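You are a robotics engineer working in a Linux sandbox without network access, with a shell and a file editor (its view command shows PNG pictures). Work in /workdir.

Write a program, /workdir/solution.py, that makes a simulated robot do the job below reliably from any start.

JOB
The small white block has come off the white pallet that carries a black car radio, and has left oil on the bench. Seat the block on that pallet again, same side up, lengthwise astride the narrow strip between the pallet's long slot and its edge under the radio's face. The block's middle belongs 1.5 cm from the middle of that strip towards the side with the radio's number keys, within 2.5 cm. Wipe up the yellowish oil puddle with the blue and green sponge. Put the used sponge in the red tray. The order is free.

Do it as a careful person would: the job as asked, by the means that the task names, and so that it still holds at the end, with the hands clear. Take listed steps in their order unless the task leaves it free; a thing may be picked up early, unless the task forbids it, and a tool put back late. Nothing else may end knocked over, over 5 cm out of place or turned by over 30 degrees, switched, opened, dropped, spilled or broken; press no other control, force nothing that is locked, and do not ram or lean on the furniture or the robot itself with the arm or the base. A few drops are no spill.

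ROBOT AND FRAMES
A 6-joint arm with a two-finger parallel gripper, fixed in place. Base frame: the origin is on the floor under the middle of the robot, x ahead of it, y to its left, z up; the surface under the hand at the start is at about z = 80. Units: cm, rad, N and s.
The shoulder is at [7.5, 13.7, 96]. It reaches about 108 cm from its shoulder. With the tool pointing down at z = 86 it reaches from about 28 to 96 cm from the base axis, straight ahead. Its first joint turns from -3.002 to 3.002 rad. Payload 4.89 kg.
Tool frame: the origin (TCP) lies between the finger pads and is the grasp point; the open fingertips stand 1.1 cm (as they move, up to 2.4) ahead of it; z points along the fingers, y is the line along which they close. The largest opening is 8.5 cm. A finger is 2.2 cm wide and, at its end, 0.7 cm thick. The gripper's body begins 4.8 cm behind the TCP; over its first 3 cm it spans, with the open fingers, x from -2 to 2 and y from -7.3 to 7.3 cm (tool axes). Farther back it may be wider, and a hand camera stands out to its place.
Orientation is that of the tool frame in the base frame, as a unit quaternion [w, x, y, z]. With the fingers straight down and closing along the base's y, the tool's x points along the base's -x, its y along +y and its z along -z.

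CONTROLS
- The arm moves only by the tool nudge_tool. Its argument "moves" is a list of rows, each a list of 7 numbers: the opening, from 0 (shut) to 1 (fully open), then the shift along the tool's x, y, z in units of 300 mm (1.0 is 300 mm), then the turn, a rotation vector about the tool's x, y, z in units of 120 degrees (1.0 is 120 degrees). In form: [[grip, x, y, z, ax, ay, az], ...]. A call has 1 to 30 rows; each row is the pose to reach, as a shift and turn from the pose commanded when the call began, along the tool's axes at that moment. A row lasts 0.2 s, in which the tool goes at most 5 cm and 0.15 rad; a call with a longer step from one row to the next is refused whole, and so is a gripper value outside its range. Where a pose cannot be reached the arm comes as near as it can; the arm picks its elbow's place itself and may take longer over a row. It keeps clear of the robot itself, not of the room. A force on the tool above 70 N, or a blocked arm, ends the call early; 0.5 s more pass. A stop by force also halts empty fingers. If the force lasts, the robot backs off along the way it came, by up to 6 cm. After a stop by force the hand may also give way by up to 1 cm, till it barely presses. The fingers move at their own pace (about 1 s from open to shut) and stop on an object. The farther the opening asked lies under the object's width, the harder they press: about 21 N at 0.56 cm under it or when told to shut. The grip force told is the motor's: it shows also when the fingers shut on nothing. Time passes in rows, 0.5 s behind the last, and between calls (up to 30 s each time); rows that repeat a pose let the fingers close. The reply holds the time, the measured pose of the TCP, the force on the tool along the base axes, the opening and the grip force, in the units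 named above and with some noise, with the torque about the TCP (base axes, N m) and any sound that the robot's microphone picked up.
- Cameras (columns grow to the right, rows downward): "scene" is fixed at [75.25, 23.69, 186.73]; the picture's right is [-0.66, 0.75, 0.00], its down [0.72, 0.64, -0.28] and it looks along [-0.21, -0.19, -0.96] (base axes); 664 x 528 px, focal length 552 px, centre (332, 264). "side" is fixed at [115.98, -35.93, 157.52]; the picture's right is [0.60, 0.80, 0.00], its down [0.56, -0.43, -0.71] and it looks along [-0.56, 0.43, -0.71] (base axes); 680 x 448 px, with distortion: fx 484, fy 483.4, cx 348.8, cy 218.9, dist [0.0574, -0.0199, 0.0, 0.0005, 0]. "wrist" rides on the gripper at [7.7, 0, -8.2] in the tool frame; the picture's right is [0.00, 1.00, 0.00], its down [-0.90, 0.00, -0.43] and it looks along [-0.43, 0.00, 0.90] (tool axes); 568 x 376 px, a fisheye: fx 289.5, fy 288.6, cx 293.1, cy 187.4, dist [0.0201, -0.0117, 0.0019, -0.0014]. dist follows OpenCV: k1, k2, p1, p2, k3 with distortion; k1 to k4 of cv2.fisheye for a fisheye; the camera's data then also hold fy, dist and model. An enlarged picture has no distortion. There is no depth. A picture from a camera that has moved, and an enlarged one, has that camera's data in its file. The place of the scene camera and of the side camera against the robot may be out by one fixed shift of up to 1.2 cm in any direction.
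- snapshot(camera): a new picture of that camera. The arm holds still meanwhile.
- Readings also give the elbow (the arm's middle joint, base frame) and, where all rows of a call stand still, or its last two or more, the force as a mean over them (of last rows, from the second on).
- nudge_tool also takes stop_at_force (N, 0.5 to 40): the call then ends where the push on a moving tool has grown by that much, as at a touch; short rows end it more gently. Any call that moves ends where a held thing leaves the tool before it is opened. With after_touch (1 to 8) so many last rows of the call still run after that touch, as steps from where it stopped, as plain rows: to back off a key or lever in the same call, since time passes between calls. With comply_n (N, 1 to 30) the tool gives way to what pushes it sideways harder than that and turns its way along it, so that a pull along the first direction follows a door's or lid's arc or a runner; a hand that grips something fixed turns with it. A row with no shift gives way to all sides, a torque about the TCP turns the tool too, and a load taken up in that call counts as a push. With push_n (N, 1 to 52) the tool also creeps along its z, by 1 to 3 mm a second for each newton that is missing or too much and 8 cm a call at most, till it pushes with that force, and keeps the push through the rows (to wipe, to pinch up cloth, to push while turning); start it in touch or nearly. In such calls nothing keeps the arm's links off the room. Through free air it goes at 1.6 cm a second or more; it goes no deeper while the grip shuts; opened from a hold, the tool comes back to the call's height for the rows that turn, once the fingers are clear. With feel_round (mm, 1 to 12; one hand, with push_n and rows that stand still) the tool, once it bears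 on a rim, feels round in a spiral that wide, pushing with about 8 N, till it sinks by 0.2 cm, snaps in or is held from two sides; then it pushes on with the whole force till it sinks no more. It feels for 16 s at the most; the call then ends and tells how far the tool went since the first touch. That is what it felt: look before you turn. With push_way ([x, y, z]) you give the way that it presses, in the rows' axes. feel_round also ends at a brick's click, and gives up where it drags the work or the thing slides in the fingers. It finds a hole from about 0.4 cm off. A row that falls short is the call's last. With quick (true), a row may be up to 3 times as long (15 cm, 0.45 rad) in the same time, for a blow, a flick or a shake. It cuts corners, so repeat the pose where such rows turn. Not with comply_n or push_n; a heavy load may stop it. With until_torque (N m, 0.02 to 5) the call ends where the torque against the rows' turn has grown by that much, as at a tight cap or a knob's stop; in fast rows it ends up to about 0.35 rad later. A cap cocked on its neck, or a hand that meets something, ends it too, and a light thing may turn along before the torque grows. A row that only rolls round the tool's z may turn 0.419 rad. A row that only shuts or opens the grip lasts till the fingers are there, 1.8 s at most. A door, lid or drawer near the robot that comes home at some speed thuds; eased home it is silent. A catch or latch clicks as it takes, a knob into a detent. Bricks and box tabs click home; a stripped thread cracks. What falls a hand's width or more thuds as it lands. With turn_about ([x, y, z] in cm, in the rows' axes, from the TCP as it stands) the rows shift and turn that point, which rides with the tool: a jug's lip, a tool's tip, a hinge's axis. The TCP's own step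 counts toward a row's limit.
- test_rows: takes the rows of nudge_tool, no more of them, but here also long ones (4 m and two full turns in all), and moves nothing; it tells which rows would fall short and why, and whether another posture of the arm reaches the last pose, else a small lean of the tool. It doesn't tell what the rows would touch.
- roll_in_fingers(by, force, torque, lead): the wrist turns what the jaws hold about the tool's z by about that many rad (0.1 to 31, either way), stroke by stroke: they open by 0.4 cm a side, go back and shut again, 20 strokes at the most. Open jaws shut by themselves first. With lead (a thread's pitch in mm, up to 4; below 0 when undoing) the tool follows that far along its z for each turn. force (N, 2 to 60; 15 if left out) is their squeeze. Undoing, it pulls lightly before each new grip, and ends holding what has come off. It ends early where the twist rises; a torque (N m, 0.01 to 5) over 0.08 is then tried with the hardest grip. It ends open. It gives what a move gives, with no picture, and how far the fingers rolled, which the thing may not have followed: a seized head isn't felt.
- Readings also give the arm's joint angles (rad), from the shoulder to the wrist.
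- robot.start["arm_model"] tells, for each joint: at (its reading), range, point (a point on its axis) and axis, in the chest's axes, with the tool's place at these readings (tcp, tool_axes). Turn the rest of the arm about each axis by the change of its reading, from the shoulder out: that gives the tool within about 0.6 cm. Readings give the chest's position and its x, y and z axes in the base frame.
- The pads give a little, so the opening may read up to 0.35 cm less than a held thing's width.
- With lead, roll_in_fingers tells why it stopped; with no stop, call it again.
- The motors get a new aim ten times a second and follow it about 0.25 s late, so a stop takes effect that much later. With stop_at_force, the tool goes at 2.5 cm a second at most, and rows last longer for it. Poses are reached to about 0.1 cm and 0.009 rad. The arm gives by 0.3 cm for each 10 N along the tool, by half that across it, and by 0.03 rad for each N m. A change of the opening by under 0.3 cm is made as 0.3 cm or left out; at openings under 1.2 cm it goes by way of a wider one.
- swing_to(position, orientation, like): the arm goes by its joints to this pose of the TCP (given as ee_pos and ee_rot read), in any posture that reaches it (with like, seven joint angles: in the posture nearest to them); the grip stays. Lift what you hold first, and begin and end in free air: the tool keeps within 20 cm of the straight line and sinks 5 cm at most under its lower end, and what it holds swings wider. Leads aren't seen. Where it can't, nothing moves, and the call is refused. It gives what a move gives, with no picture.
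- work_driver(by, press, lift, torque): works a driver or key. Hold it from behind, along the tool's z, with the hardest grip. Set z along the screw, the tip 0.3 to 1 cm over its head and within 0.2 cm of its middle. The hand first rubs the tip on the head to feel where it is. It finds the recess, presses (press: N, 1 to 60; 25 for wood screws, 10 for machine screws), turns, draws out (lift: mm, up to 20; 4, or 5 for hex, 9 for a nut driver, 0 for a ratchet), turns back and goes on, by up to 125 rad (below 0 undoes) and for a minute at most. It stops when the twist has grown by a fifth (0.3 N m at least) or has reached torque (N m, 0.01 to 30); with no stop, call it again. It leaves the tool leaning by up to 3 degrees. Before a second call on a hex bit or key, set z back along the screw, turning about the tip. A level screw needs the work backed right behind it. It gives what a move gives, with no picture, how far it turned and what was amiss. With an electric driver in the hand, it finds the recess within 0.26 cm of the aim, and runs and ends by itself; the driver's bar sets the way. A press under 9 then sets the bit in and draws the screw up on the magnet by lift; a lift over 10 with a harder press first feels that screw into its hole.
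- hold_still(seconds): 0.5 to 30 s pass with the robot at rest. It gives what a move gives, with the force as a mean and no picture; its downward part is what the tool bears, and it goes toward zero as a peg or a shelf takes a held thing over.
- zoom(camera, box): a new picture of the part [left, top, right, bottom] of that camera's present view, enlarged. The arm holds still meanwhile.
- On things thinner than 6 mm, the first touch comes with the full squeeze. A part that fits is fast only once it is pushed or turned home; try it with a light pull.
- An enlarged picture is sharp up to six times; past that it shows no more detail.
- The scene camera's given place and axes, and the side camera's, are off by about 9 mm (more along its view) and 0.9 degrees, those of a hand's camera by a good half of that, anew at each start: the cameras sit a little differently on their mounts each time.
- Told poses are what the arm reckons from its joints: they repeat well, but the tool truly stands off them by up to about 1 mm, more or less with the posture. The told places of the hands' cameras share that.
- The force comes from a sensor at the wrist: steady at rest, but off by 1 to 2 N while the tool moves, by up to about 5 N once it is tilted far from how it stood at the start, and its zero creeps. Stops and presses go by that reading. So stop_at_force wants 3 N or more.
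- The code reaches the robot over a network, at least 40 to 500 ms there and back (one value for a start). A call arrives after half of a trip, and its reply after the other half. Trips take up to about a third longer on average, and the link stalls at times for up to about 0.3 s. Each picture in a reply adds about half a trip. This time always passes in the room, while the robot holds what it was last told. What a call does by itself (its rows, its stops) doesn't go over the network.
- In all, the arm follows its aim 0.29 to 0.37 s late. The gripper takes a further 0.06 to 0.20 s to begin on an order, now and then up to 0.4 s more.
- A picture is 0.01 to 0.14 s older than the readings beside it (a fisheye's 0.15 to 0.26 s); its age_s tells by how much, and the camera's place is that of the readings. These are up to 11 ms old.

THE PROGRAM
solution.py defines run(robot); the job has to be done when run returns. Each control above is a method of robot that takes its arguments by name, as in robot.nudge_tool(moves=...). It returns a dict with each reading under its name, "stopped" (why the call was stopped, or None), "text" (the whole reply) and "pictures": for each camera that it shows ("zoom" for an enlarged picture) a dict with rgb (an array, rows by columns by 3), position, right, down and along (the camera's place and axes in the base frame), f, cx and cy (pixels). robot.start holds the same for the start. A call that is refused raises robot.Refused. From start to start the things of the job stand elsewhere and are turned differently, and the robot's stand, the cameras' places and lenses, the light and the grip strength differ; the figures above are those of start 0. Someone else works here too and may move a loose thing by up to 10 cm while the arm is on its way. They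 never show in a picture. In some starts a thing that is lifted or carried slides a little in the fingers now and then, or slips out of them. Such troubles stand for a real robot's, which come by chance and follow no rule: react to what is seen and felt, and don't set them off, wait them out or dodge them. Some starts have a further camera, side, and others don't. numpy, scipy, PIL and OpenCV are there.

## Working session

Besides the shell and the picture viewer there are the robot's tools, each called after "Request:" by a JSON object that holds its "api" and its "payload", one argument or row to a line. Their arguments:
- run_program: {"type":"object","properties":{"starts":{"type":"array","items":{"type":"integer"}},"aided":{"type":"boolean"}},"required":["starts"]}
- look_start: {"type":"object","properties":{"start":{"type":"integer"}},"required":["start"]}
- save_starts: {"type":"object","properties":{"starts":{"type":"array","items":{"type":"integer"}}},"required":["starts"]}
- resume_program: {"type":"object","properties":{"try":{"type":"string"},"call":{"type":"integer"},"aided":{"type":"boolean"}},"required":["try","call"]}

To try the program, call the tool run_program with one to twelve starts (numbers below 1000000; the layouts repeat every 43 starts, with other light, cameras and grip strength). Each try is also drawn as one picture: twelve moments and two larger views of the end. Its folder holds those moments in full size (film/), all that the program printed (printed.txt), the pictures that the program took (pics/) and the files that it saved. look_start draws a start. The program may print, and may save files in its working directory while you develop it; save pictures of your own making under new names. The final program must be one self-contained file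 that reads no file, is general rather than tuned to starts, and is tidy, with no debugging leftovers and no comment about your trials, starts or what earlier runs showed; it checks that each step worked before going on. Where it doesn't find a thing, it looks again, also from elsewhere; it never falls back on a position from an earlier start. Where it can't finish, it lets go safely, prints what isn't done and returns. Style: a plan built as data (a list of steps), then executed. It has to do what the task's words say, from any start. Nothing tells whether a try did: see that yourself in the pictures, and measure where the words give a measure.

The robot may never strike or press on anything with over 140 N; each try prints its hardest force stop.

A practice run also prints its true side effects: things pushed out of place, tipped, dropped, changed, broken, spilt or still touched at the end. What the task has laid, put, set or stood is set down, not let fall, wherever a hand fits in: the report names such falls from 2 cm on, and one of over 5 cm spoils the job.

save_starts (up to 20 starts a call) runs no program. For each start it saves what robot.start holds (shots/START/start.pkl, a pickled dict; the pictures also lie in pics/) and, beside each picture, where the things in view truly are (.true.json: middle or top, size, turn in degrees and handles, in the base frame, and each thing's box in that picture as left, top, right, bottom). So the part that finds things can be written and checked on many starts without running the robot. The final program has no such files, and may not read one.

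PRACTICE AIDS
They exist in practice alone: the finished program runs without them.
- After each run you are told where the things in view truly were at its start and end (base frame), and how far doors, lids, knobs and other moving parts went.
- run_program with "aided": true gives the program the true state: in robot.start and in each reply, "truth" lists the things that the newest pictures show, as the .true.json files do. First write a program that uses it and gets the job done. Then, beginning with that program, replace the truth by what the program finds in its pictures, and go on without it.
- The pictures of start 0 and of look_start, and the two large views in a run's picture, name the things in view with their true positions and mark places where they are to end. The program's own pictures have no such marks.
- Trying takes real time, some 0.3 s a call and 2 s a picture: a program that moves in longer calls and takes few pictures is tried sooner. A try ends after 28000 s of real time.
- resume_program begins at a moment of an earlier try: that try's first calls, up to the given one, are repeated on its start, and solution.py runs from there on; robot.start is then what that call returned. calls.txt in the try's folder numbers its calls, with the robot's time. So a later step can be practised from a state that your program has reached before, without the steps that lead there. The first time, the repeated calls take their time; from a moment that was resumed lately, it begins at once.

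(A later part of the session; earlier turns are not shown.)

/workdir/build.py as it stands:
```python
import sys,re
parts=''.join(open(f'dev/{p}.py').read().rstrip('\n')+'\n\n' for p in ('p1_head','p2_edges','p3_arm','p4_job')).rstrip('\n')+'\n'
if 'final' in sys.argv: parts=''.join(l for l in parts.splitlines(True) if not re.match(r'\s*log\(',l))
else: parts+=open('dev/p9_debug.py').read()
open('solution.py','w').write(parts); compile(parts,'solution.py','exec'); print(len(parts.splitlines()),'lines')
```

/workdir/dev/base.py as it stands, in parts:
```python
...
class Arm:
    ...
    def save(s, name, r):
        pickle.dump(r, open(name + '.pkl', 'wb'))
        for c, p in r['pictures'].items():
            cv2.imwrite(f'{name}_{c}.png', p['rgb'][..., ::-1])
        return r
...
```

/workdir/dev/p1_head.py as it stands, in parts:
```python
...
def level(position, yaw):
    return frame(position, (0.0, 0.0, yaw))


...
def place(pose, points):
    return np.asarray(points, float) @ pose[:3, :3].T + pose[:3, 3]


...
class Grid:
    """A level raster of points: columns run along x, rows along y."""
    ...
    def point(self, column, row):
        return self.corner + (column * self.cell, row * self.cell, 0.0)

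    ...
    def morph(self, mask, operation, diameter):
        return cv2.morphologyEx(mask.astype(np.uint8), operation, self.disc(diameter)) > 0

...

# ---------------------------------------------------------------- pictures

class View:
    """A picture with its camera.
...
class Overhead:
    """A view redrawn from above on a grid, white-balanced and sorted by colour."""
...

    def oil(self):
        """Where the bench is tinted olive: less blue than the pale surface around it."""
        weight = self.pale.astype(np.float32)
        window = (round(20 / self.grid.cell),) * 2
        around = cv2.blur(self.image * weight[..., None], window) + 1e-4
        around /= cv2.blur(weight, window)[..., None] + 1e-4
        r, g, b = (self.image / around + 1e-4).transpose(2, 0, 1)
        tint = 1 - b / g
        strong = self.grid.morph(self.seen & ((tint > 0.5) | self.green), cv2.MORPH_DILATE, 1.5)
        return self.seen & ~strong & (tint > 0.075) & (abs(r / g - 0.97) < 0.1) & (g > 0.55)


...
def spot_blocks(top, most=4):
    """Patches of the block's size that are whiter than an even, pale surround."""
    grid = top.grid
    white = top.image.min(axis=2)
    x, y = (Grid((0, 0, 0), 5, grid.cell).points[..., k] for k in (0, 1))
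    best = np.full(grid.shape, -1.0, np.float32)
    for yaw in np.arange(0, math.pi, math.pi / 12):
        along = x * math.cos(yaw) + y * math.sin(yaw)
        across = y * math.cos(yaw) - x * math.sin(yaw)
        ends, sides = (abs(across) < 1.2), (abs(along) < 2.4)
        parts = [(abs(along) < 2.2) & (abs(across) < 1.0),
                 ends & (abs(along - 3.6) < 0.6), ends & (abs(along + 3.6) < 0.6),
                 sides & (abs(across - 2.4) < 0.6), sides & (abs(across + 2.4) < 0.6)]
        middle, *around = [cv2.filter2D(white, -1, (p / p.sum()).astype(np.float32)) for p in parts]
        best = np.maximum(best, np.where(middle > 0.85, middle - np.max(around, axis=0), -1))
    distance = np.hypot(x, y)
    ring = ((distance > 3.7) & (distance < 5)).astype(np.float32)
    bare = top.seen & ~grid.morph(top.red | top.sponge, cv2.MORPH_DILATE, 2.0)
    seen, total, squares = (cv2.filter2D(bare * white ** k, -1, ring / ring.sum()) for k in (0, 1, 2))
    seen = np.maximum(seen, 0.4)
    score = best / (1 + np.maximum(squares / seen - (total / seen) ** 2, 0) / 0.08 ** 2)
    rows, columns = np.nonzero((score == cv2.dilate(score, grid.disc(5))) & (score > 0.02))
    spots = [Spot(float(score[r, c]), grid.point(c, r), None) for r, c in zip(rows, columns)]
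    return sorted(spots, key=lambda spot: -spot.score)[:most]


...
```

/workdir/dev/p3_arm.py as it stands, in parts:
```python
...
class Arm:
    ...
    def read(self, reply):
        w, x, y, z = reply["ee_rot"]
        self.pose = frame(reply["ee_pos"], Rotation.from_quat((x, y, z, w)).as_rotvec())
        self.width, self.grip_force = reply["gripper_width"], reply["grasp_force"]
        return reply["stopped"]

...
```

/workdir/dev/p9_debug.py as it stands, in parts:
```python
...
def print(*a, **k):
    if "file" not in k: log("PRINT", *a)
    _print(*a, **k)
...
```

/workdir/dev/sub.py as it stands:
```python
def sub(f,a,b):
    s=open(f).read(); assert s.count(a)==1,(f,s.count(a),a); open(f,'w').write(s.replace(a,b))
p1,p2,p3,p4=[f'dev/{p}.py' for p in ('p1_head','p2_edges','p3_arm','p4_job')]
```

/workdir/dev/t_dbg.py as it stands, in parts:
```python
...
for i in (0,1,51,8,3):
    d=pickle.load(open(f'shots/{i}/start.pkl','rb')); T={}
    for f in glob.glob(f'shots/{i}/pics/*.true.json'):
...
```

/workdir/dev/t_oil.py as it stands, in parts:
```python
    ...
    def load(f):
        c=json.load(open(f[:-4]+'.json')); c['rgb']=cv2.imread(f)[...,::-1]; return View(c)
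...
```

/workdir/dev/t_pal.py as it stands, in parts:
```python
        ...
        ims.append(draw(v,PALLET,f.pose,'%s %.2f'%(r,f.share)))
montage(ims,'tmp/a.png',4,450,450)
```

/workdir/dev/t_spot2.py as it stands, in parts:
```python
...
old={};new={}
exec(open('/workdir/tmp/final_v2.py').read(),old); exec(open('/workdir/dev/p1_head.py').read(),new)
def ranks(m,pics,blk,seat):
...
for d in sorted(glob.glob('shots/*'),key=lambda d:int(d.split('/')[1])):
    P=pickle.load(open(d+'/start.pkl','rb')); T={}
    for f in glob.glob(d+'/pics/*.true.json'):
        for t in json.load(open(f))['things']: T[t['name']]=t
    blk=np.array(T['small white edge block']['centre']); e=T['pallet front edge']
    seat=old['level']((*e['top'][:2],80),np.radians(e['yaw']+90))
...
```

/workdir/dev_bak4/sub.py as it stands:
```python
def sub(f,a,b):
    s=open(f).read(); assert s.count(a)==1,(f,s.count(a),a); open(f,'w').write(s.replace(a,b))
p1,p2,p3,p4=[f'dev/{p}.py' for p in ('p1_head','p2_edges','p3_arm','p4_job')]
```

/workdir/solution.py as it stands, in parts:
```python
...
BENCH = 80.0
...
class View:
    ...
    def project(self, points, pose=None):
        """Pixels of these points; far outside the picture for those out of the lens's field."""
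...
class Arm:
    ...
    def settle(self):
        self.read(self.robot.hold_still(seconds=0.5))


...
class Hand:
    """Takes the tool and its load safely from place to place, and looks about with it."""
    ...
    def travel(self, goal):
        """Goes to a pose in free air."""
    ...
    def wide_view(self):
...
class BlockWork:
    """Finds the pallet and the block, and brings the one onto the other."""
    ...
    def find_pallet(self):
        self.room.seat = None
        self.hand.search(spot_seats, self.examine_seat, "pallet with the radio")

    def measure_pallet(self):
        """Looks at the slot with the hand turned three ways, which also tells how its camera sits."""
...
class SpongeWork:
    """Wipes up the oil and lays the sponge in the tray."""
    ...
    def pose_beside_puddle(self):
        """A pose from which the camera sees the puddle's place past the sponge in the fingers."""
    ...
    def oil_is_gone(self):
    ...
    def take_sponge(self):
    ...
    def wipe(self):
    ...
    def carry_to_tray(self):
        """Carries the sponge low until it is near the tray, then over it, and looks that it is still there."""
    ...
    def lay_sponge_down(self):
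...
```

```bash
cd /workdir && cat > dev/t_spot3.py <<'E'
import sys,pickle,json,glob,cv2,numpy as np
exec(open('/workdir/dev/p1_head.py').read())
tiles=[]
for i in sys.argv[1:]:
    d=f'shots/{i}'
    P=pickle.load(open(d+'/start.pkl','rb')); T={}
    for f in glob.glob(d+'/pics/*.true.json'):
        for t in json.load(open(f))['things']: T[t['name']]=t
    blk=np.array(T['small white edge block']['centre']); e=T['pallet front edge']
    seat=level((*e['top'][:2],80),np.radians(e['yaw']+90)); inv=np.linalg.inv(seat); G=Grid((20,0,81.),105,.25); S=[]
    for n,p in P['pictures'].items():
        v=View(p,hidden=((-2.0, -0.28, 0.11), (0.28, 2.0, 0.11)) if n=='wrist' else ())
        for s in spot_blocks(Overhead(v,G)):
            x,y,_=place(inv,s.position)
            if -60<x<2.95 and abs(y)<55 and np.hypot(*(s.position[:2]-blk[:2]))>=4: S.append((s.score,s.position,n,v))
    sc,pos,n,v=max(S,key=lambda s:s[0])
    t=Overhead(v,Grid(pos,12,.1)); im=np.ascontiguousarray((np.clip(t.image,0,1.3)/1.3*255).astype('u1')[...,::-1])
    cv2.circle(im,(120,120),37,(255,0,255),1); cv2.putText(im,f'{i} {n} {sc:.2f}',(3,16),0,.5,(0,255,255),1); tiles.append(im)
while len(tiles)%6: tiles.append(tiles[0]*0)
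cv2.imwrite('tmp/a.png',np.vstack([np.hstack(tiles[i:i+6]) for i in range(0,len(tiles),6)]))
E
python3 dev/t_spot3.py 3 5 6 8 10 12 17 23 26 27 31 33 36 38 40 49 54 61
```

```text
(no output)
```

View /workdir/tmp/a.png

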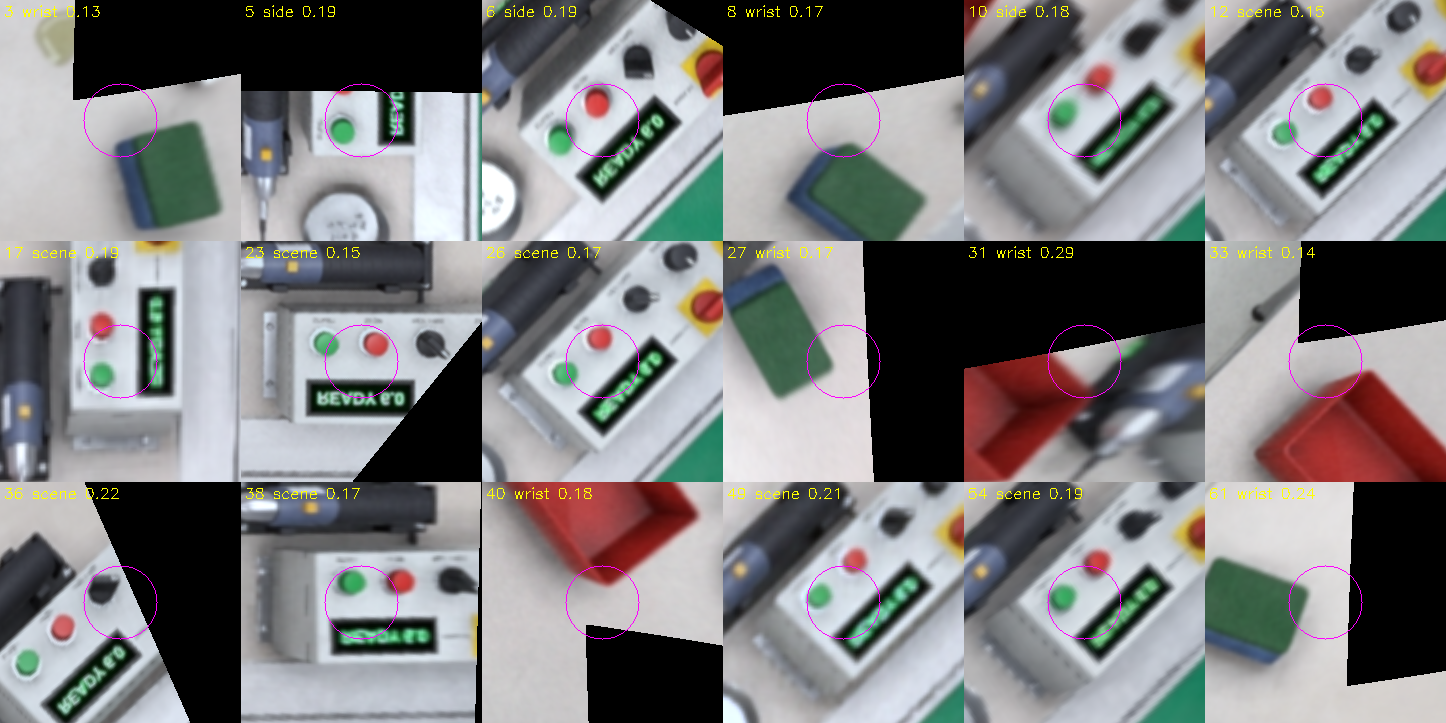

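```bash
cd /workdir && cp dev_bak4/p1_head.py dev/p1_head.py && python3 - <<'E'
exec(open('dev/sub.py').read())
sub(p1,'''    def oil(self):
        """Where the bench is tinted olive: less blue than the pale surface around it."""
        weight = self.pale.astype(np.float32)
        window = (round(20 / self.grid.cell),) * 2
        around = cv2.blur(self.image * weight[..., None], window) + 1e-4
        around /= cv2.blur(weight, window)[..., None] + 1e-4
        r, g, b = (self.image / around + 1e-4).transpose(2, 0, 1)
''','''    def bench_colour(self):
        """The mean colour of the pale surface around each point."""
        weight = self.pale.astype(np.float32)
        window = (round(20 / self.grid.cell),) * 2
        total = cv2.blur(self.image * weight[..., None], window) + 1e-4
        return total / (cv2.blur(weight, window)[..., None] + 1e-4)

    def oil(self):
        """Where the bench is tinted olive: less blue than the pale surface around it."""
        r, g, b = (self.image / self.bench_colour() + 1e-4).transpose(2, 0, 1)
''')
sub(p1,'''    """Patches of the block's size that are whiter than an even, pale surround."""
    grid = top.grid
    white = top.image.min(axis=2)
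''','''    """Patches of the block's size that are whiter than an even, pale surround; tray and sponge count as bench."""
    grid = top.grid
    neighbours = grid.morph(grid.morph(top.red | top.sponge, cv2.MORPH_OPEN, 4.5), cv2.MORPH_DILATE, 1.5)
    white = np.where(neighbours[..., None], top.bench_colour(), top.image).min(axis=2)
''')
E
python3 dev/t_spot2.py
```

```text
0 3 old 0.214/0.039 new 0.214/0.039 
1 3 old 0.126/0.055 new 0.126/0.055 
2 3 old 0.151/0.053 new 0.151/0.053 
3 3 old 0.137/0.070 new 0.137/0.070 
4 3 old 0.097/0.057 new 0.097/0.078 <<<
5 3 old 0.189/0.034 new 0.189/0.034 
6 3 old 0.215/0.051 new 0.215/0.056 
7 3 old 0.217/0.037 new 0.217/0.054 
8 3 old 0.122/0.069 new 0.122/0.069 
9 3 old 0.262/0.035 new 0.262/0.051 
10 3 old 0.134/0.060 new 0.134/0.053 
11 3 old 0.139/0.063 new 0.139/0.063 
12 3 old 0.144/0.041 new 0.144/0.041 
13 3 old 0.168/0.038 new 0.168/0.038 
14 3 old 0.151/0.035 new 0.151/0.048 
15 3 old 0.203/0.098 new 0.203/0.098 
16 3 old 0.162/0.065 new 0.162/0.072 
17 3 old 0.245/0.063 new 0.245/0.063 
18 3 old 0.239/0.084 new 0.239/0.084 
19 3 old 0.245/0.060 new 0.245/0.060 
23 3 old 0.138/0.076 new 0.138/0.076 
24 3 old 0.237/0.050 new 0.237/0.050 
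25 3 old 0.191/0.094 new 0.191/0.094 
26 3 old 0.204/0.062 new 0.204/0.062 
27 3 old 0.203/0.065 new 0.203/0.073 
28 3 old 0.158/0.042 new 0.158/0.042 
29 3 old 0.188/0.039 new 0.188/0.052 
30 3 old 0.223/0.029 new 0.223/0.029 
31 3 old 0.129/0.142 new 0.129/0.056 
32 3 old 0.092/0.034 new 0.092/0.034 
33 3 old 0.041/0.060 new 0.115/0.060 
34 3 old 0.252/0.094 new 0.252/0.094 
35 3 old 0.298/0.062 new 0.298/0.062 
36 3 old 0.152/0.060 new 0.152/0.060 
37 3 old 0.187/0.054 new 0.187/0.054 
38 3 old 0.000/0.042 new 0.136/0.042 
39 3 old 0.126/0.053 new 0.126/0.053 
40 3 old 0.112/0.065 new 0.112/0.065 
41 3 old 0.238/0.024 new 0.238/0.030 
42 3 old 0.099/0.052 new 0.099/0.052 
43 3 old 0.126/0.049 new 0.126/0.049 
44 3 old 0.201/0.080 new 0.201/0.080 
45 3 old 0.197/0.075 new 0.197/0.075 
46 3 old 0.230/0.062 new 0.230/0.083 
47 3 old 0.121/0.033 new 0.121/0.069 
48 3 old 0.212/0.065 new 0.212/0.065 
49 3 old 0.179/0.036 new 0.179/0.036 
50 3 old 0.179/0.069 new 0.179/0.069 
51 3 old 0.221/0.059 new 0.221/0.059 
52 3 old 0.259/0.042 new 0.259/0.057 
53 3 old 0.229/0.096 new 0.229/0.064 
54 3 old 0.186/0.045 new 0.186/0.067 
55 3 old 0.156/0.076 new 0.156/0.110 <<<
56 3 old 0.199/0.072 new 0.199/0.072 
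57 3 old 0.198/0.061 new 0.198/0.061 
58 3 old 0.166/0.037 new 0.166/0.057 
59 3 old 0.256/0.040 new 0.256/0.059 
60 3 old 0.250/0.049 new 0.250/0.056 
61 3 old 0.231/0.076 new 0.231/0.087 
62 3 old 0.246/0.077 new 0.246/0.077 
```

```bash
cd /workdir && sed -e "s/    blk=np.array/    P['pictures'].pop('side'); blk=np.array/" dev/t_spot2.py > dev/t_spot4.py && python3 dev/t_spot4.py | grep '<<<'; cat dev/x_inject.py; ls runs | tail -40
```

```text
40 2 old 0.051/0.065 new 0.051/0.065 <<<
55 2 old 0.156/0.076 new 0.156/0.110 <<<
XS=[84.9,95.4,87.2,76.2,87.5,51.4,92.1,55.1,91.5,86.7,79.0,81.9,89.4,81.8,90.2,61.1,84.9,55.1,83.6,58.8]
YS=[0.9,1.5,-1.6,-1.1,5.5,-59,-2.9,54,3,1,-4.6,6.1,3,2.5,-3.4,56.4,8.1,-60.8,-3.4,54.3]
def fake_slip(hand):
    o=hand.arm.opening; hand.arm.jaws(8.5 if hand.load.name=='sponge' else 6.5); hand.arm.settle(); hand.arm.opening=o
    hand.arm.grip_force=0
    raise Setback("STAGED slip")
def once(cls,name,f):
    old=getattr(cls,name)
    used=[]
    def new(self,*a):
        if used: return old(self,*a)
        used.append(1); f(self)
    setattr(cls,name,new)
def block_at(x,z,roll=0,yaw=0,y=0):
    def f(s):
        s.arm.move(s.room.seat@frame((-4.5,y,z+.3))@np.linalg.inv(s.hold),s.room.seat@frame((x,y,z),(0,roll,yaw))@np.linalg.inv(s.hold),pace=.5,turn=.05,stop_at_force=6); fake_slip(s.hand)
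    once(BlockWork,'bring_to_seat',f)
def block_high(z,roll):
    def f(s):
        s.arm.move(shifted(s.arm.pose,z*UP)@frame(turn=(0,roll,0)),pace=1); fake_slip(s.hand)
    once(BlockWork,'carry_block',f)
def sponge_wipe(share):
    def f(s):
        w=s.plan_strokes(); s.hand.travel(shifted(s.arm.blend(w[0],w[1],[share])[0],2*UP)); fake_slip(s.hand)
    once(SpongeWork,'wipe',f)
def sponge_tray(x,y):
    def f(s):
        s.arm.move(shifted(s.arm.pose,s.tray[:3,:2]@(x,y)),pace=1); fake_slip(s.hand)
    once(SpongeWork,'lay_sponge_down',f)
def experiment(robot):
    b=[t['centre'] for t in robot.start['truth'] if t['name']=='small white edge block'][0]
    k=int(np.argmin(np.hypot(np.array(XS)-b[0],np.array(YS)-b[1])))
    robot.r.start['pictures'].pop('side',None)
    log('SCENARIO',k,list(robot.start['pictures']))
    for f,*a in SCEN.get(k,()): f(*a)
    _run(robot)
019_start133
019_start134
020_start172
020_start173
020_start175
020_start177
020_start179
020_start181
020_start183
020_start185
020_start187
020_start189
021_start20
021_start21
021_start22
021_start23
021_start24
021_start25
021_start26
021_start27
021_start28
021_start29
021_start30
021_start31
022_start112
022_start23
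022_start26
022_start28
022_start69
023_start32
023_start33
023_start34
023_start35
023_start36
023_start37
023_start38
023_start39
023_start40
023_start41
023_start42
```

```bash
cd /workdir && python3 dev/t_oil.py 23 && python3 - <<'E'
import cv2,numpy as np
im=cv2.imread('tmp/oil.png').astype(np.float32)
h,w=im.shape[:2]
T=181+6
out=im.copy()
for r in range(2):
  for c in range(6):
    y0=r*(2*181+6)+3; x0=c*T+3
    for k in range(2):
        t=im[y0+k*181:y0+(k+1)*181,x0:x0+181]
        m=np.median(t.reshape(-1,3),axis=0)+1e-3
        out[y0+k*181:y0+(k+1)*181,x0:x0+181]=np.clip(128+(cv2.GaussianBlur(t,(0,0),1.5)/m-1)*128*(8 if k else 2),0,255)
cv2.imwrite('tmp/b.png',out.astype('u1'))
E
```

```text
(no output)
```

View /workdir/tmp/b.png

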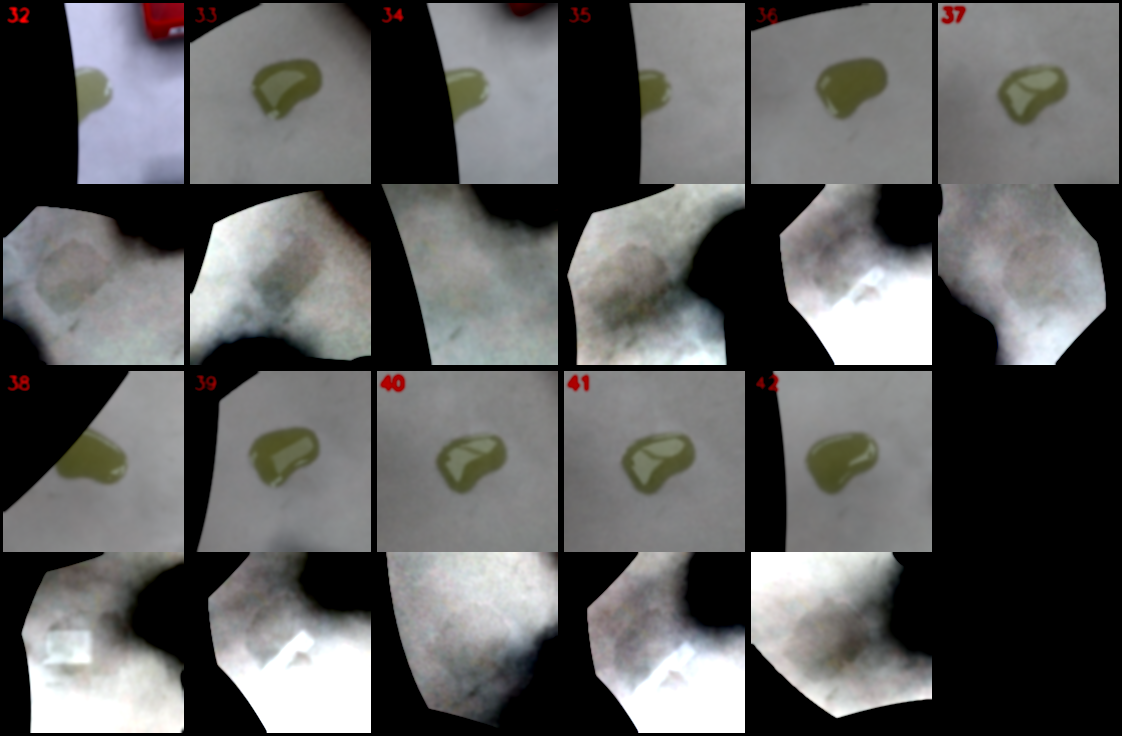

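```bash
cd /workdir && cat dev/p9_debug.py && python3 build.py && cat >> solution.py <<'E'

def run(robot):
    hand = Hand(robot)
    block, sponge = BlockWork(hand), SpongeWork(hand)
    block.find_pallet(); block.measure_pallet()
    sponge.oil_is_gone(); sponge.take_sponge()
    mid = np.array([*sponge.puddle.mean(axis=0), BENCH])
    look = sponge.pose_beside_puddle()
    g = Grid(mid, 9, .1); tiles = []
    def shot(tag):
        hand.travel(look); hand.arm.settle()
        p = robot.zoom(camera="scene", box=[int(v) for v in (*(hand.first_views[0].project(mid)-60), *(hand.first_views[0].project(mid)+60))])
        w = hand.wide_view()
        im = cv2.remap(w.rgb, w.project(g.points).astype(np.float32), None, cv2.INTER_LINEAR)
        np.save(f"look_{len(tiles):02d}_{tag}.npy", im); tiles.append(tag)
        print(tag, p["time_s"], p["text"][:0])
    shot("before")
    for k in range(5):
        sponge.wipe(); shot(f"wipe{k}")
    for k in range(4):
        robot.hold_still(seconds=30); robot.hold_still(seconds=30); shot(f"wait{k}")
    sponge.carry_to_tray(); sponge.lay_sponge_down()
E
```

```text
import time as _time
_LOG = open("log.txt", "w")
def log(*a):
    print(*a, file=_LOG, flush=True)
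def trace(e):
    import traceback
    if isinstance(e, Setback): return ""
    _print("EXCEPTION", repr(e))
    return traceback.format_exc()
def describe(p):
    if p[2, 2] < 0:
        return "%s yaw %.2f lean %.2f side %.2f" % (np.round(p[:3, 3], 2), *tool_angles(p))
    return "%s yaw %.1f" % (np.round(p[:3, 3], 2), math.degrees(yaw_of(p)))
def describe_block(p):
    return "%s yaw %.1f roll %.1f pitch %.1f" % (np.round(place(p, BLOCK.middle), 2), math.degrees(wrap(yaw_of(p) - math.pi / 2)), math.degrees(roll_of(p)), math.degrees(p[2, 1]))
class _Spy:
    def __init__(s, robot): s.r = robot; s.n = 0; s.pics = 0
    def __getattr__(s, k):
        f = getattr(s.r, k)
        if k not in ("nudge_tool", "snapshot", "zoom", "hold_still"): return f
        def g(**kw):
            r = f(**kw); s.n += 1
            if k in ("snapshot", "zoom"):
                import pickle
                s.pics += 1
                pickle.dump({"pictures": r["pictures"], "truth": r.get("truth")}, open("p%02d.pkl" % s.pics, "wb"))
                log("PIC", s.pics, "call", s.n, k, kw, [(t["name"][:8], t.get("centre"), t.get("yaw"), t.get("tilt")) for t in r.get("truth") or [] if t["name"] in ("small white edge block", "sponge", "reject tray")])
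            elif k == "nudge_tool" and (r["stopped"] or "stop_at_force" in kw or "push_n" in kw or "ound" in r["text"]):
                log("   call", s.n, "t", r["time_s"], "F", r["ft_force"], [l for l in r["text"].splitlines() if "ound" in l])
            return r
        return g
_run = run
_print = print
def print(*a, **k):
    if "file" not in k: log("PRINT", *a)
    _print(*a, **k)
def run(robot):
    t = _time.process_time()
    _run(_Spy(robot))
    log("cpu", _time.process_time() - t)
1615 lines
```

Request:
{"api": "run_program", "payload": {
  "starts": [37],
  "aided": true
}}

```text
start 37: the program crashed; ended at 56 s after 35 calls; force stops 0; side effects: sponge is still touched; sponge was laid on the spill, not wiped over it; picture: runs/025_start37/film.png
truly, at the start (base frame, cm): small white edge block middle [83.7, -4.8, 80.9], turned 174.0 degrees; pallet front edge top [90.7, 16.8, 80.0], turned -45.0 degrees; sponge middle [65.3, 9.4, 81.6]; reject tray middle [84.5, -36.4, 82.7], turned 161.0 degrees; screwdriver bit middle [91.9, -18.7, 83.1], turned to -0.0 degrees (shut 0.0, open 360.0)
truly, at the end (base frame, cm): small white edge block middle [83.7, -4.8, 80.9], turned 174.0 degrees; pallet front edge top [90.7, 16.8, 80.0], turned -45.0 degrees; sponge middle [64.4, 4.0, 83.5]; reject tray middle [84.5, -36.4, 82.7], turned 161.0 degrees; yellow code scanner middle [47.7, 27.9, 81.3], turned -45.0 degrees; scan button middle [46.9, 28.8, 82.6], slid to -0.0 (shut 0.0, open 0.2); radio volume knob middle [85.7, 27.4, 85.5], turned to 0.0 degrees (shut 0.0, open 270.0); radio back key middle [90.8, 22.4, 84.4], slid to -0.0 (shut 0.0, open 0.1); radio lower left soft key middle [88.7, 25.3, 88.1], slid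 to -0.0 (shut 0.0, open 0.1); radio seek key middle [92.6, 20.5, 84.4], slid to -0.0 (shut 0.0, open 0.1); radio test key middle [87.1, 27.3, 88.8], slid to -0.0 (shut 0.0, open 0.1); radio upper left soft key middle [88.9, 25.5, 90.2], slid to -0.0 (shut 0.0, open 0.1); radio mute key middle [85.8, 28.8, 88.8], slid to -0.0 (shut 0.0, open 0.1); radio disc key middle [87.3, 27.5, 90.4], slid to -0.0 (shut 0.0, open 0.1); radio aux key middle [86.0, 29.0, 90.4], slid to -0.0 (shut 0.0, open 0.1); radio tone key middle [94.4, 18.7, 84.4], slid to -0.0 (shut 0.0, open 0.1)
truly, parts that move: screwdriver bit turns from 0 (shut) to 360 (open) degrees: -0 at the start, -0 to -0 on the way, -0 at the end; radio power key slides from 0 (shut) to 1 (open) mm: -0 at the start, -0 to -0 on the way, -0 at the end; radio am key slides from 0 (shut) to 1 (open) mm: -0 at the start, -0 to -0 on the way, -0 at the end; radio upper left soft key slides from 0 (shut) to 1 (open) mm: -0 at the start, -0 to -0 on the way, -0 at the end; radio fm key slides from 0 (shut) to 1 (open) mm: -0 at the start, -0 to -0 on the way, -0 at the end; radio disc key slides from 0 (shut) to 1 (open) mm: -0 at the start, -0 to -0 on the way, -0 at the end; radio number one key slides from 0 (shut) to 1 (open) mm: -0 at the start, -0 to -0 on the way, -0 at the end; radio eject key slides from 0 (shut) to 1 (open) mm: -0 at the start, -0 to -0 on the way, -0 at the end
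Traceback (most recent call last):
  File "solution.py", line 1632, in run
    shot("before")
    ~~~~^^^^^^^^^^
  File "solution.py", line 1631, in shot
    print(tag, p["time_s"], p["text"][:0])
               ~^^^^^^^^^^
KeyError: 'time_s'
```

```bash
cd /workdir && python3 - <<'E'
s=open('solution.py').read()
s=s.replace('''        print(tag, p["time_s"], p["text"][:0])''','''        print(tag)''')
open('solution.py','w').write(s)
E
ls runs/025_start37; cat runs/025_start37/log.txt | cut -c1-200 | tail -20
```

```text
calls.txt
film
film.png
log.txt
look_00_before.npy
pics
printed.txt
solution.py
move 11 [ 81.18 -35.52 103.01] yaw -0.44 lean -0.01 side 0.00 8.5 0.1 {} None
tray ('[ 84.57 -36.45  80.  ] yaw 71.0', np.float64(0.96), np.float64(0.96))
sighting spot_sponges 1.0 [65.  10.5 81. ]
choose look at it 0.0
choose get there 0.0
move 15 [ 62.79  10.24 102.76] yaw 0.17 lean 0.01 side -0.01 8.5 0.1 {} None
sponge ('[65.42  9.34 80.  ] yaw 122.6', (9.0, 6.0, 3.2), np.float64(0.92), np.float64(0.94))
choose take the sponge 0.12
choose get there 0.0
move 10 [65.34  9.36 91.11] yaw -0.99 lean -0.01 side -0.01 8.5 0.1 {} None
sponge ('[65.42  9.24 80.  ] yaw 121.5', (9.0, 6.0, 3.2), np.float64(0.94), np.float64(0.98))
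choose take the sponge 0.12
move 1 [65.44  9.27 91.14] yaw -1.03 lean 0.00 side 0.01 8.5 0.0 {} None
move 2 [65.36  9.21 86.55] yaw -1.02 lean 0.00 side -0.01 8.5 0.1 {} None
move 7 [65.47  9.26 83.11] yaw -1.02 lean -0.01 side 0.01 8.5 0.1 {'stop_at_force': 4.0} None
jaws 4.5 4.69 6.7
move 2 [65.41  9.26 85.1 ] yaw -1.02 lean -0.00 side -0.00 4.65 5.3 {} None
choose look at the wiped place 0.38
choose get there 0.0
move 12 [64.5   3.99 85.67] yaw 0.00 lean 0.00 side 0.00 4.65 5.1 {} None
```

Request:
{"api": "run_program", "payload": {
  "starts": [37],
  "aided": true
}}

```text
start 37: the program ran to its end; ended at 463 s after 140 calls; force stops 0; side effects: none; picture: runs/026_start37/film.png
truly, at the start (base frame, cm): small white edge block middle [83.7, -4.8, 80.9], turned 174.0 degrees; pallet front edge top [90.7, 16.8, 80.0], turned -45.0 degrees; sponge middle [65.3, 9.4, 81.6]; reject tray middle [84.5, -36.4, 82.7], turned 161.0 degrees; screwdriver bit middle [91.9, -18.7, 83.1], turned to -0.0 degrees (shut 0.0, open 360.0)
truly, at the end (base frame, cm): small white edge block middle [83.7, -4.8, 80.9], turned 174.0 degrees; pallet front edge top [90.7, 16.8, 80.0], turned -45.0 degrees; sponge middle [84.4, -36.5, 82.0]; reject tray middle [84.5, -36.4, 82.7], turned 161.0 degrees; screwdriver direction slider middle [98.1, -24.9, 85.3], slid to 0.0 (shut 0.0, open 0.9); screwdriver chuck middle [93.7, -20.5, 83.1], slid to -0.0 (shut 0.0, open 0.3); electric screwdriver middle [100.7, -27.5, 83.1], turned -45.0 degrees; screwdriver bit middle [91.9, -18.7, 83.1], turned to -0.0 degrees (shut 0.0, open 360.0); green start button middle [105.1, -21.9, 86.6], slid to -0.0 (shut 0.0, open 0.4); red stop button middle [108.4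, -25.2, 86.6], slid to -0.0 (shut 0.0, open 0.4); pan head screw middle [96.1, -12.5, 80.7], turned -178.0 degrees; belt direction switch middle [112.1, -28.9, 87.0], turned to 45.0 degrees (shut -45.0, open 45.0); pan head screw middle [95.5, -11.4, 80.7], turned -17.0 degrees; pan head screw middle [97.1, -11.9, 80.7], turned 64.0 degrees; steel screw dish middle [96.9, -11.3, 80.9], turned -45.0 degrees; pan head screw middle [96.3, -10.8, 80.7], turned -160.0 degrees
truly, parts that move: screwdriver bit turns from 0 (shut) to 360 (open) degrees: -0 at the start, -0 to -0 on the way, -0 at the end; radio power key slides from 0 (shut) to 1 (open) mm: -0 at the start, -0 to -0 on the way, -0 at the end; radio am key slides from 0 (shut) to 1 (open) mm: -0 at the start, -0 to -0 on the way, -0 at the end; radio upper left soft key slides from 0 (shut) to 1 (open) mm: -0 at the start, -0 to -0 on the way, -0 at the end; radio fm key slides from 0 (shut) to 1 (open) mm: -0 at the start, -0 to -0 on the way, -0 at the end; radio disc key slides from 0 (shut) to 1 (open) mm: -0 at the start, -0 to -0 on the way, -0 at the end; radio number one key slides from 0 (shut) to 1 (open) mm: -0 at the start, -0 to -0 on the way, -0 at the end; radio eject key slides from 0 (shut) to 1 (open) mm: -0 at the start, -0 to -0 on the way, -0 at the end
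before
wipe0
wipe1
wipe2
wipe3
wipe4
wait0
wait1
wait2
wait3
```

```bash
cd /workdir && cp tmp/final_v2.py solution.py && python3 - <<'E'
import glob,numpy as np,cv2
A=[];B=[]
for f in sorted(glob.glob('runs/026_start37/look_*.npy')):
    im=np.load(f); m=np.median(im[50:130,50:130].reshape(-1,3),axis=0) if 'before' not in f else np.median(im.reshape(-1,3),axis=0)
    a=np.ascontiguousarray(im[...,::-1].astype('u1')); cv2.putText(a,f.split('_')[-1][:-4],(3,16),0,.55,(0,0,255),1); A.append(a)
    B.append(np.clip(128+(cv2.GaussianBlur(im,(0,0),1.5)/m-1)*128*8,0,255)[...,::-1].astype('u1'))
cv2.imwrite('tmp/a.png',cv2.resize(np.vstack([np.hstack(A[:5]),np.hstack(B[:5]),np.hstack(A[5:]),np.hstack(B[5:])]),None,fx=1.4,fy=1.4))
E
```

```text
(no output)
```

View /workdir/tmp/a.png

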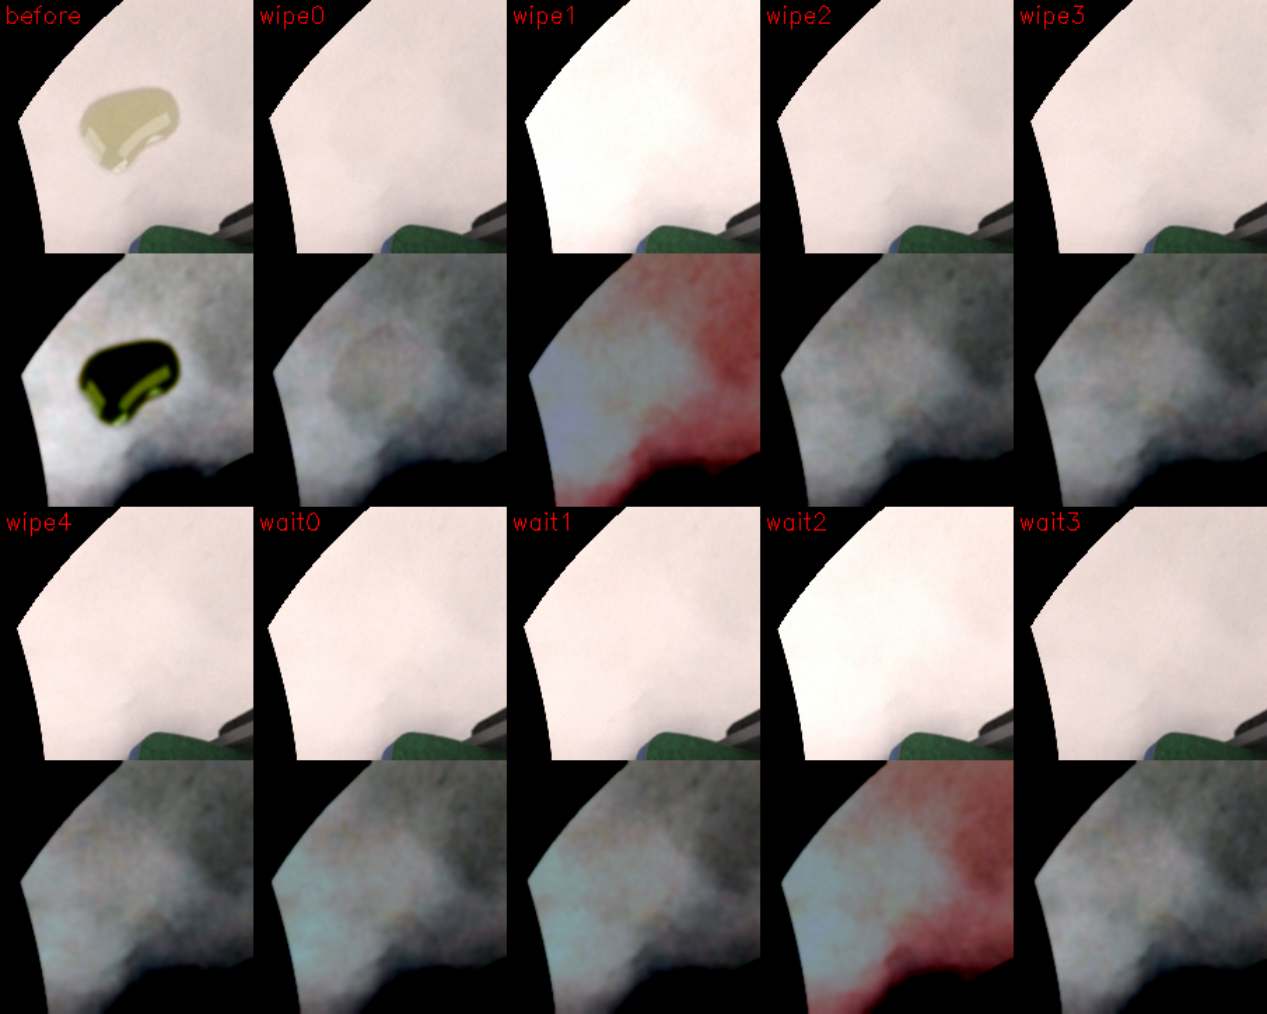

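```bash
cd /workdir && cp runs/026_start37/solution.py solution.py && python3 - <<'E'
s=open('solution.py').read()
a=s.index('    for k in range(5):\n        sponge.wipe()'); b=s.index('    sponge.carry_to_tray(); sponge.lay')
s=s[:a]+'''    sponge.wipe(); shot("wipe0")
    for k,t in enumerate((10,10,20,30,30,30)):
        robot.hold_still(seconds=t); shot(f"wait{k}")
    sponge.wipe(); shot("wipe1"); shot("wipe1b")
'''+s[b:]
open('solution.py','w').write(s)
E
```

```text
(no output)
```

Request:
{"api": "run_program", "payload": {
  "starts": [37],
  "aided": true
}}

```text
start 37: the program ran to its end; ended at 292 s after 114 calls; force stops 0; side effects: none; picture: runs/027_start37/film.png
truly, at the start (base frame, cm): small white edge block middle [83.7, -4.8, 80.9], turned 174.0 degrees; pallet front edge top [90.7, 16.8, 80.0], turned -45.0 degrees; sponge middle [65.3, 9.4, 81.6]; reject tray middle [84.5, -36.4, 82.7], turned 161.0 degrees; screwdriver bit middle [91.9, -18.7, 83.1], turned to -0.0 degrees (shut 0.0, open 360.0)
truly, at the end (base frame, cm): small white edge block middle [83.7, -4.8, 80.9], turned 174.0 degrees; pallet front edge top [90.7, 16.8, 80.0], turned -45.0 degrees; sponge middle [84.5, -36.4, 82.0]; reject tray middle [84.5, -36.4, 82.7], turned 161.0 degrees; screwdriver direction slider middle [98.1, -24.9, 85.3], slid to 0.0 (shut 0.0, open 0.9); screwdriver chuck middle [93.7, -20.5, 83.1], slid to -0.0 (shut 0.0, open 0.3); electric screwdriver middle [100.7, -27.5, 83.1], turned -45.0 degrees; screwdriver bit middle [91.9, -18.7, 83.1], turned to -0.0 degrees (shut 0.0, open 360.0); green start button middle [105.1, -21.9, 86.6], slid to -0.0 (shut 0.0, open 0.4); red stop button middle [108.4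, -25.2, 86.6], slid to -0.0 (shut 0.0, open 0.4); pan head screw middle [96.1, -12.5, 80.7], turned -178.0 degrees; belt direction switch middle [112.1, -28.9, 87.0], turned to 45.0 degrees (shut -45.0, open 45.0); pan head screw middle [95.5, -11.4, 80.7], turned -17.0 degrees; pan head screw middle [97.1, -11.9, 80.7], turned 64.0 degrees; steel screw dish middle [96.9, -11.3, 80.9], turned -45.0 degrees; pan head screw middle [96.3, -10.8, 80.7], turned -160.0 degrees
truly, parts that move: screwdriver bit turns from 0 (shut) to 360 (open) degrees: -0 at the start, -0 to -0 on the way, -0 at the end; radio power key slides from 0 (shut) to 1 (open) mm: -0 at the start, -0 to -0 on the way, -0 at the end; radio am key slides from 0 (shut) to 1 (open) mm: -0 at the start, -0 to -0 on the way, -0 at the end; radio upper left soft key slides from 0 (shut) to 1 (open) mm: -0 at the start, -0 to -0 on the way, -0 at the end; radio fm key slides from 0 (shut) to 1 (open) mm: -0 at the start, -0 to -0 on the way, -0 at the end; radio disc key slides from 0 (shut) to 1 (open) mm: -0 at the start, -0 to -0 on the way, -0 at the end; radio number one key slides from 0 (shut) to 1 (open) mm: -0 at the start, -0 to -0 on the way, -0 at the end; radio eject key slides from 0 (shut) to 1 (open) mm: -0 at the start, -0 to -0 on the way, -0 at the end
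before
wipe0
wait0
wait1
wait2
wait3
wait4
wait5
wipe1
wipe1b
```

```bash
cd /workdir && cp tmp/final_v2.py solution.py && python3 - <<'E'
import glob,numpy as np,cv2
A=[];B=[]
for f in sorted(glob.glob('runs/027_start37/look_*.npy')):
    im=np.load(f); m=np.median(im[50:130,50:130].reshape(-1,3),axis=0) if 'before' not in f else np.median(im.reshape(-1,3),axis=0)
    a=np.ascontiguousarray(im[...,::-1].astype('u1')); cv2.putText(a,f.split('_')[-1][:-4],(3,16),0,.55,(0,0,255),1); A.append(a)
    B.append(np.clip(128+(cv2.GaussianBlur(im,(0,0),1.5)/m-1)*128*10,0,255)[...,::-1].astype('u1'))
    print(f[-14:], np.round(im[75:105,75:110].reshape(-1,3).mean(0)/im[70:110,30:50].reshape(-1,3).mean(0),4), m)
cv2.imwrite('tmp/a.png',cv2.resize(np.vstack([np.hstack(A[:5]),np.hstack(B[:5]),np.hstack(A[5:]),np.hstack(B[5:])]),None,fx=1.3,fy=1.3))
E
```

```text
_00_before.npy [0.8152 0.8223 0.677 ] [222.8789  206.34375 201.37695]
k_01_wipe0.npy [0.9755 0.9733 0.9699] [239.21191 220.67334 215.24902]
k_02_wait0.npy [1.0004 0.9873 0.9812] [254.58496 249.86328 243.97266]
k_03_wait1.npy [0.9996 0.9962 0.984 ] [254.59863 252.4458  246.625  ]
k_04_wait2.npy [1.0006 0.9874 0.9855] [254.4707  241.49512 235.90137]
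k_05_wait3.npy [0.9997 0.9858 0.9839] [254.36914 238.79199 233.20312]
k_06_wait4.npy [0.9998 0.9862 0.984 ] [254.50195 245.84375 240.00781]
k_07_wait5.npy [0.987  0.9857 0.9835] [245.65625 226.66016 221.28125]
k_08_wipe1.npy [0.9877 0.9867 0.9851] [240.46875 221.9165  216.67969]
_09_wipe1b.npy [0.9878 0.9867 0.9847] [241.17285 222.55273 217.30371]
```

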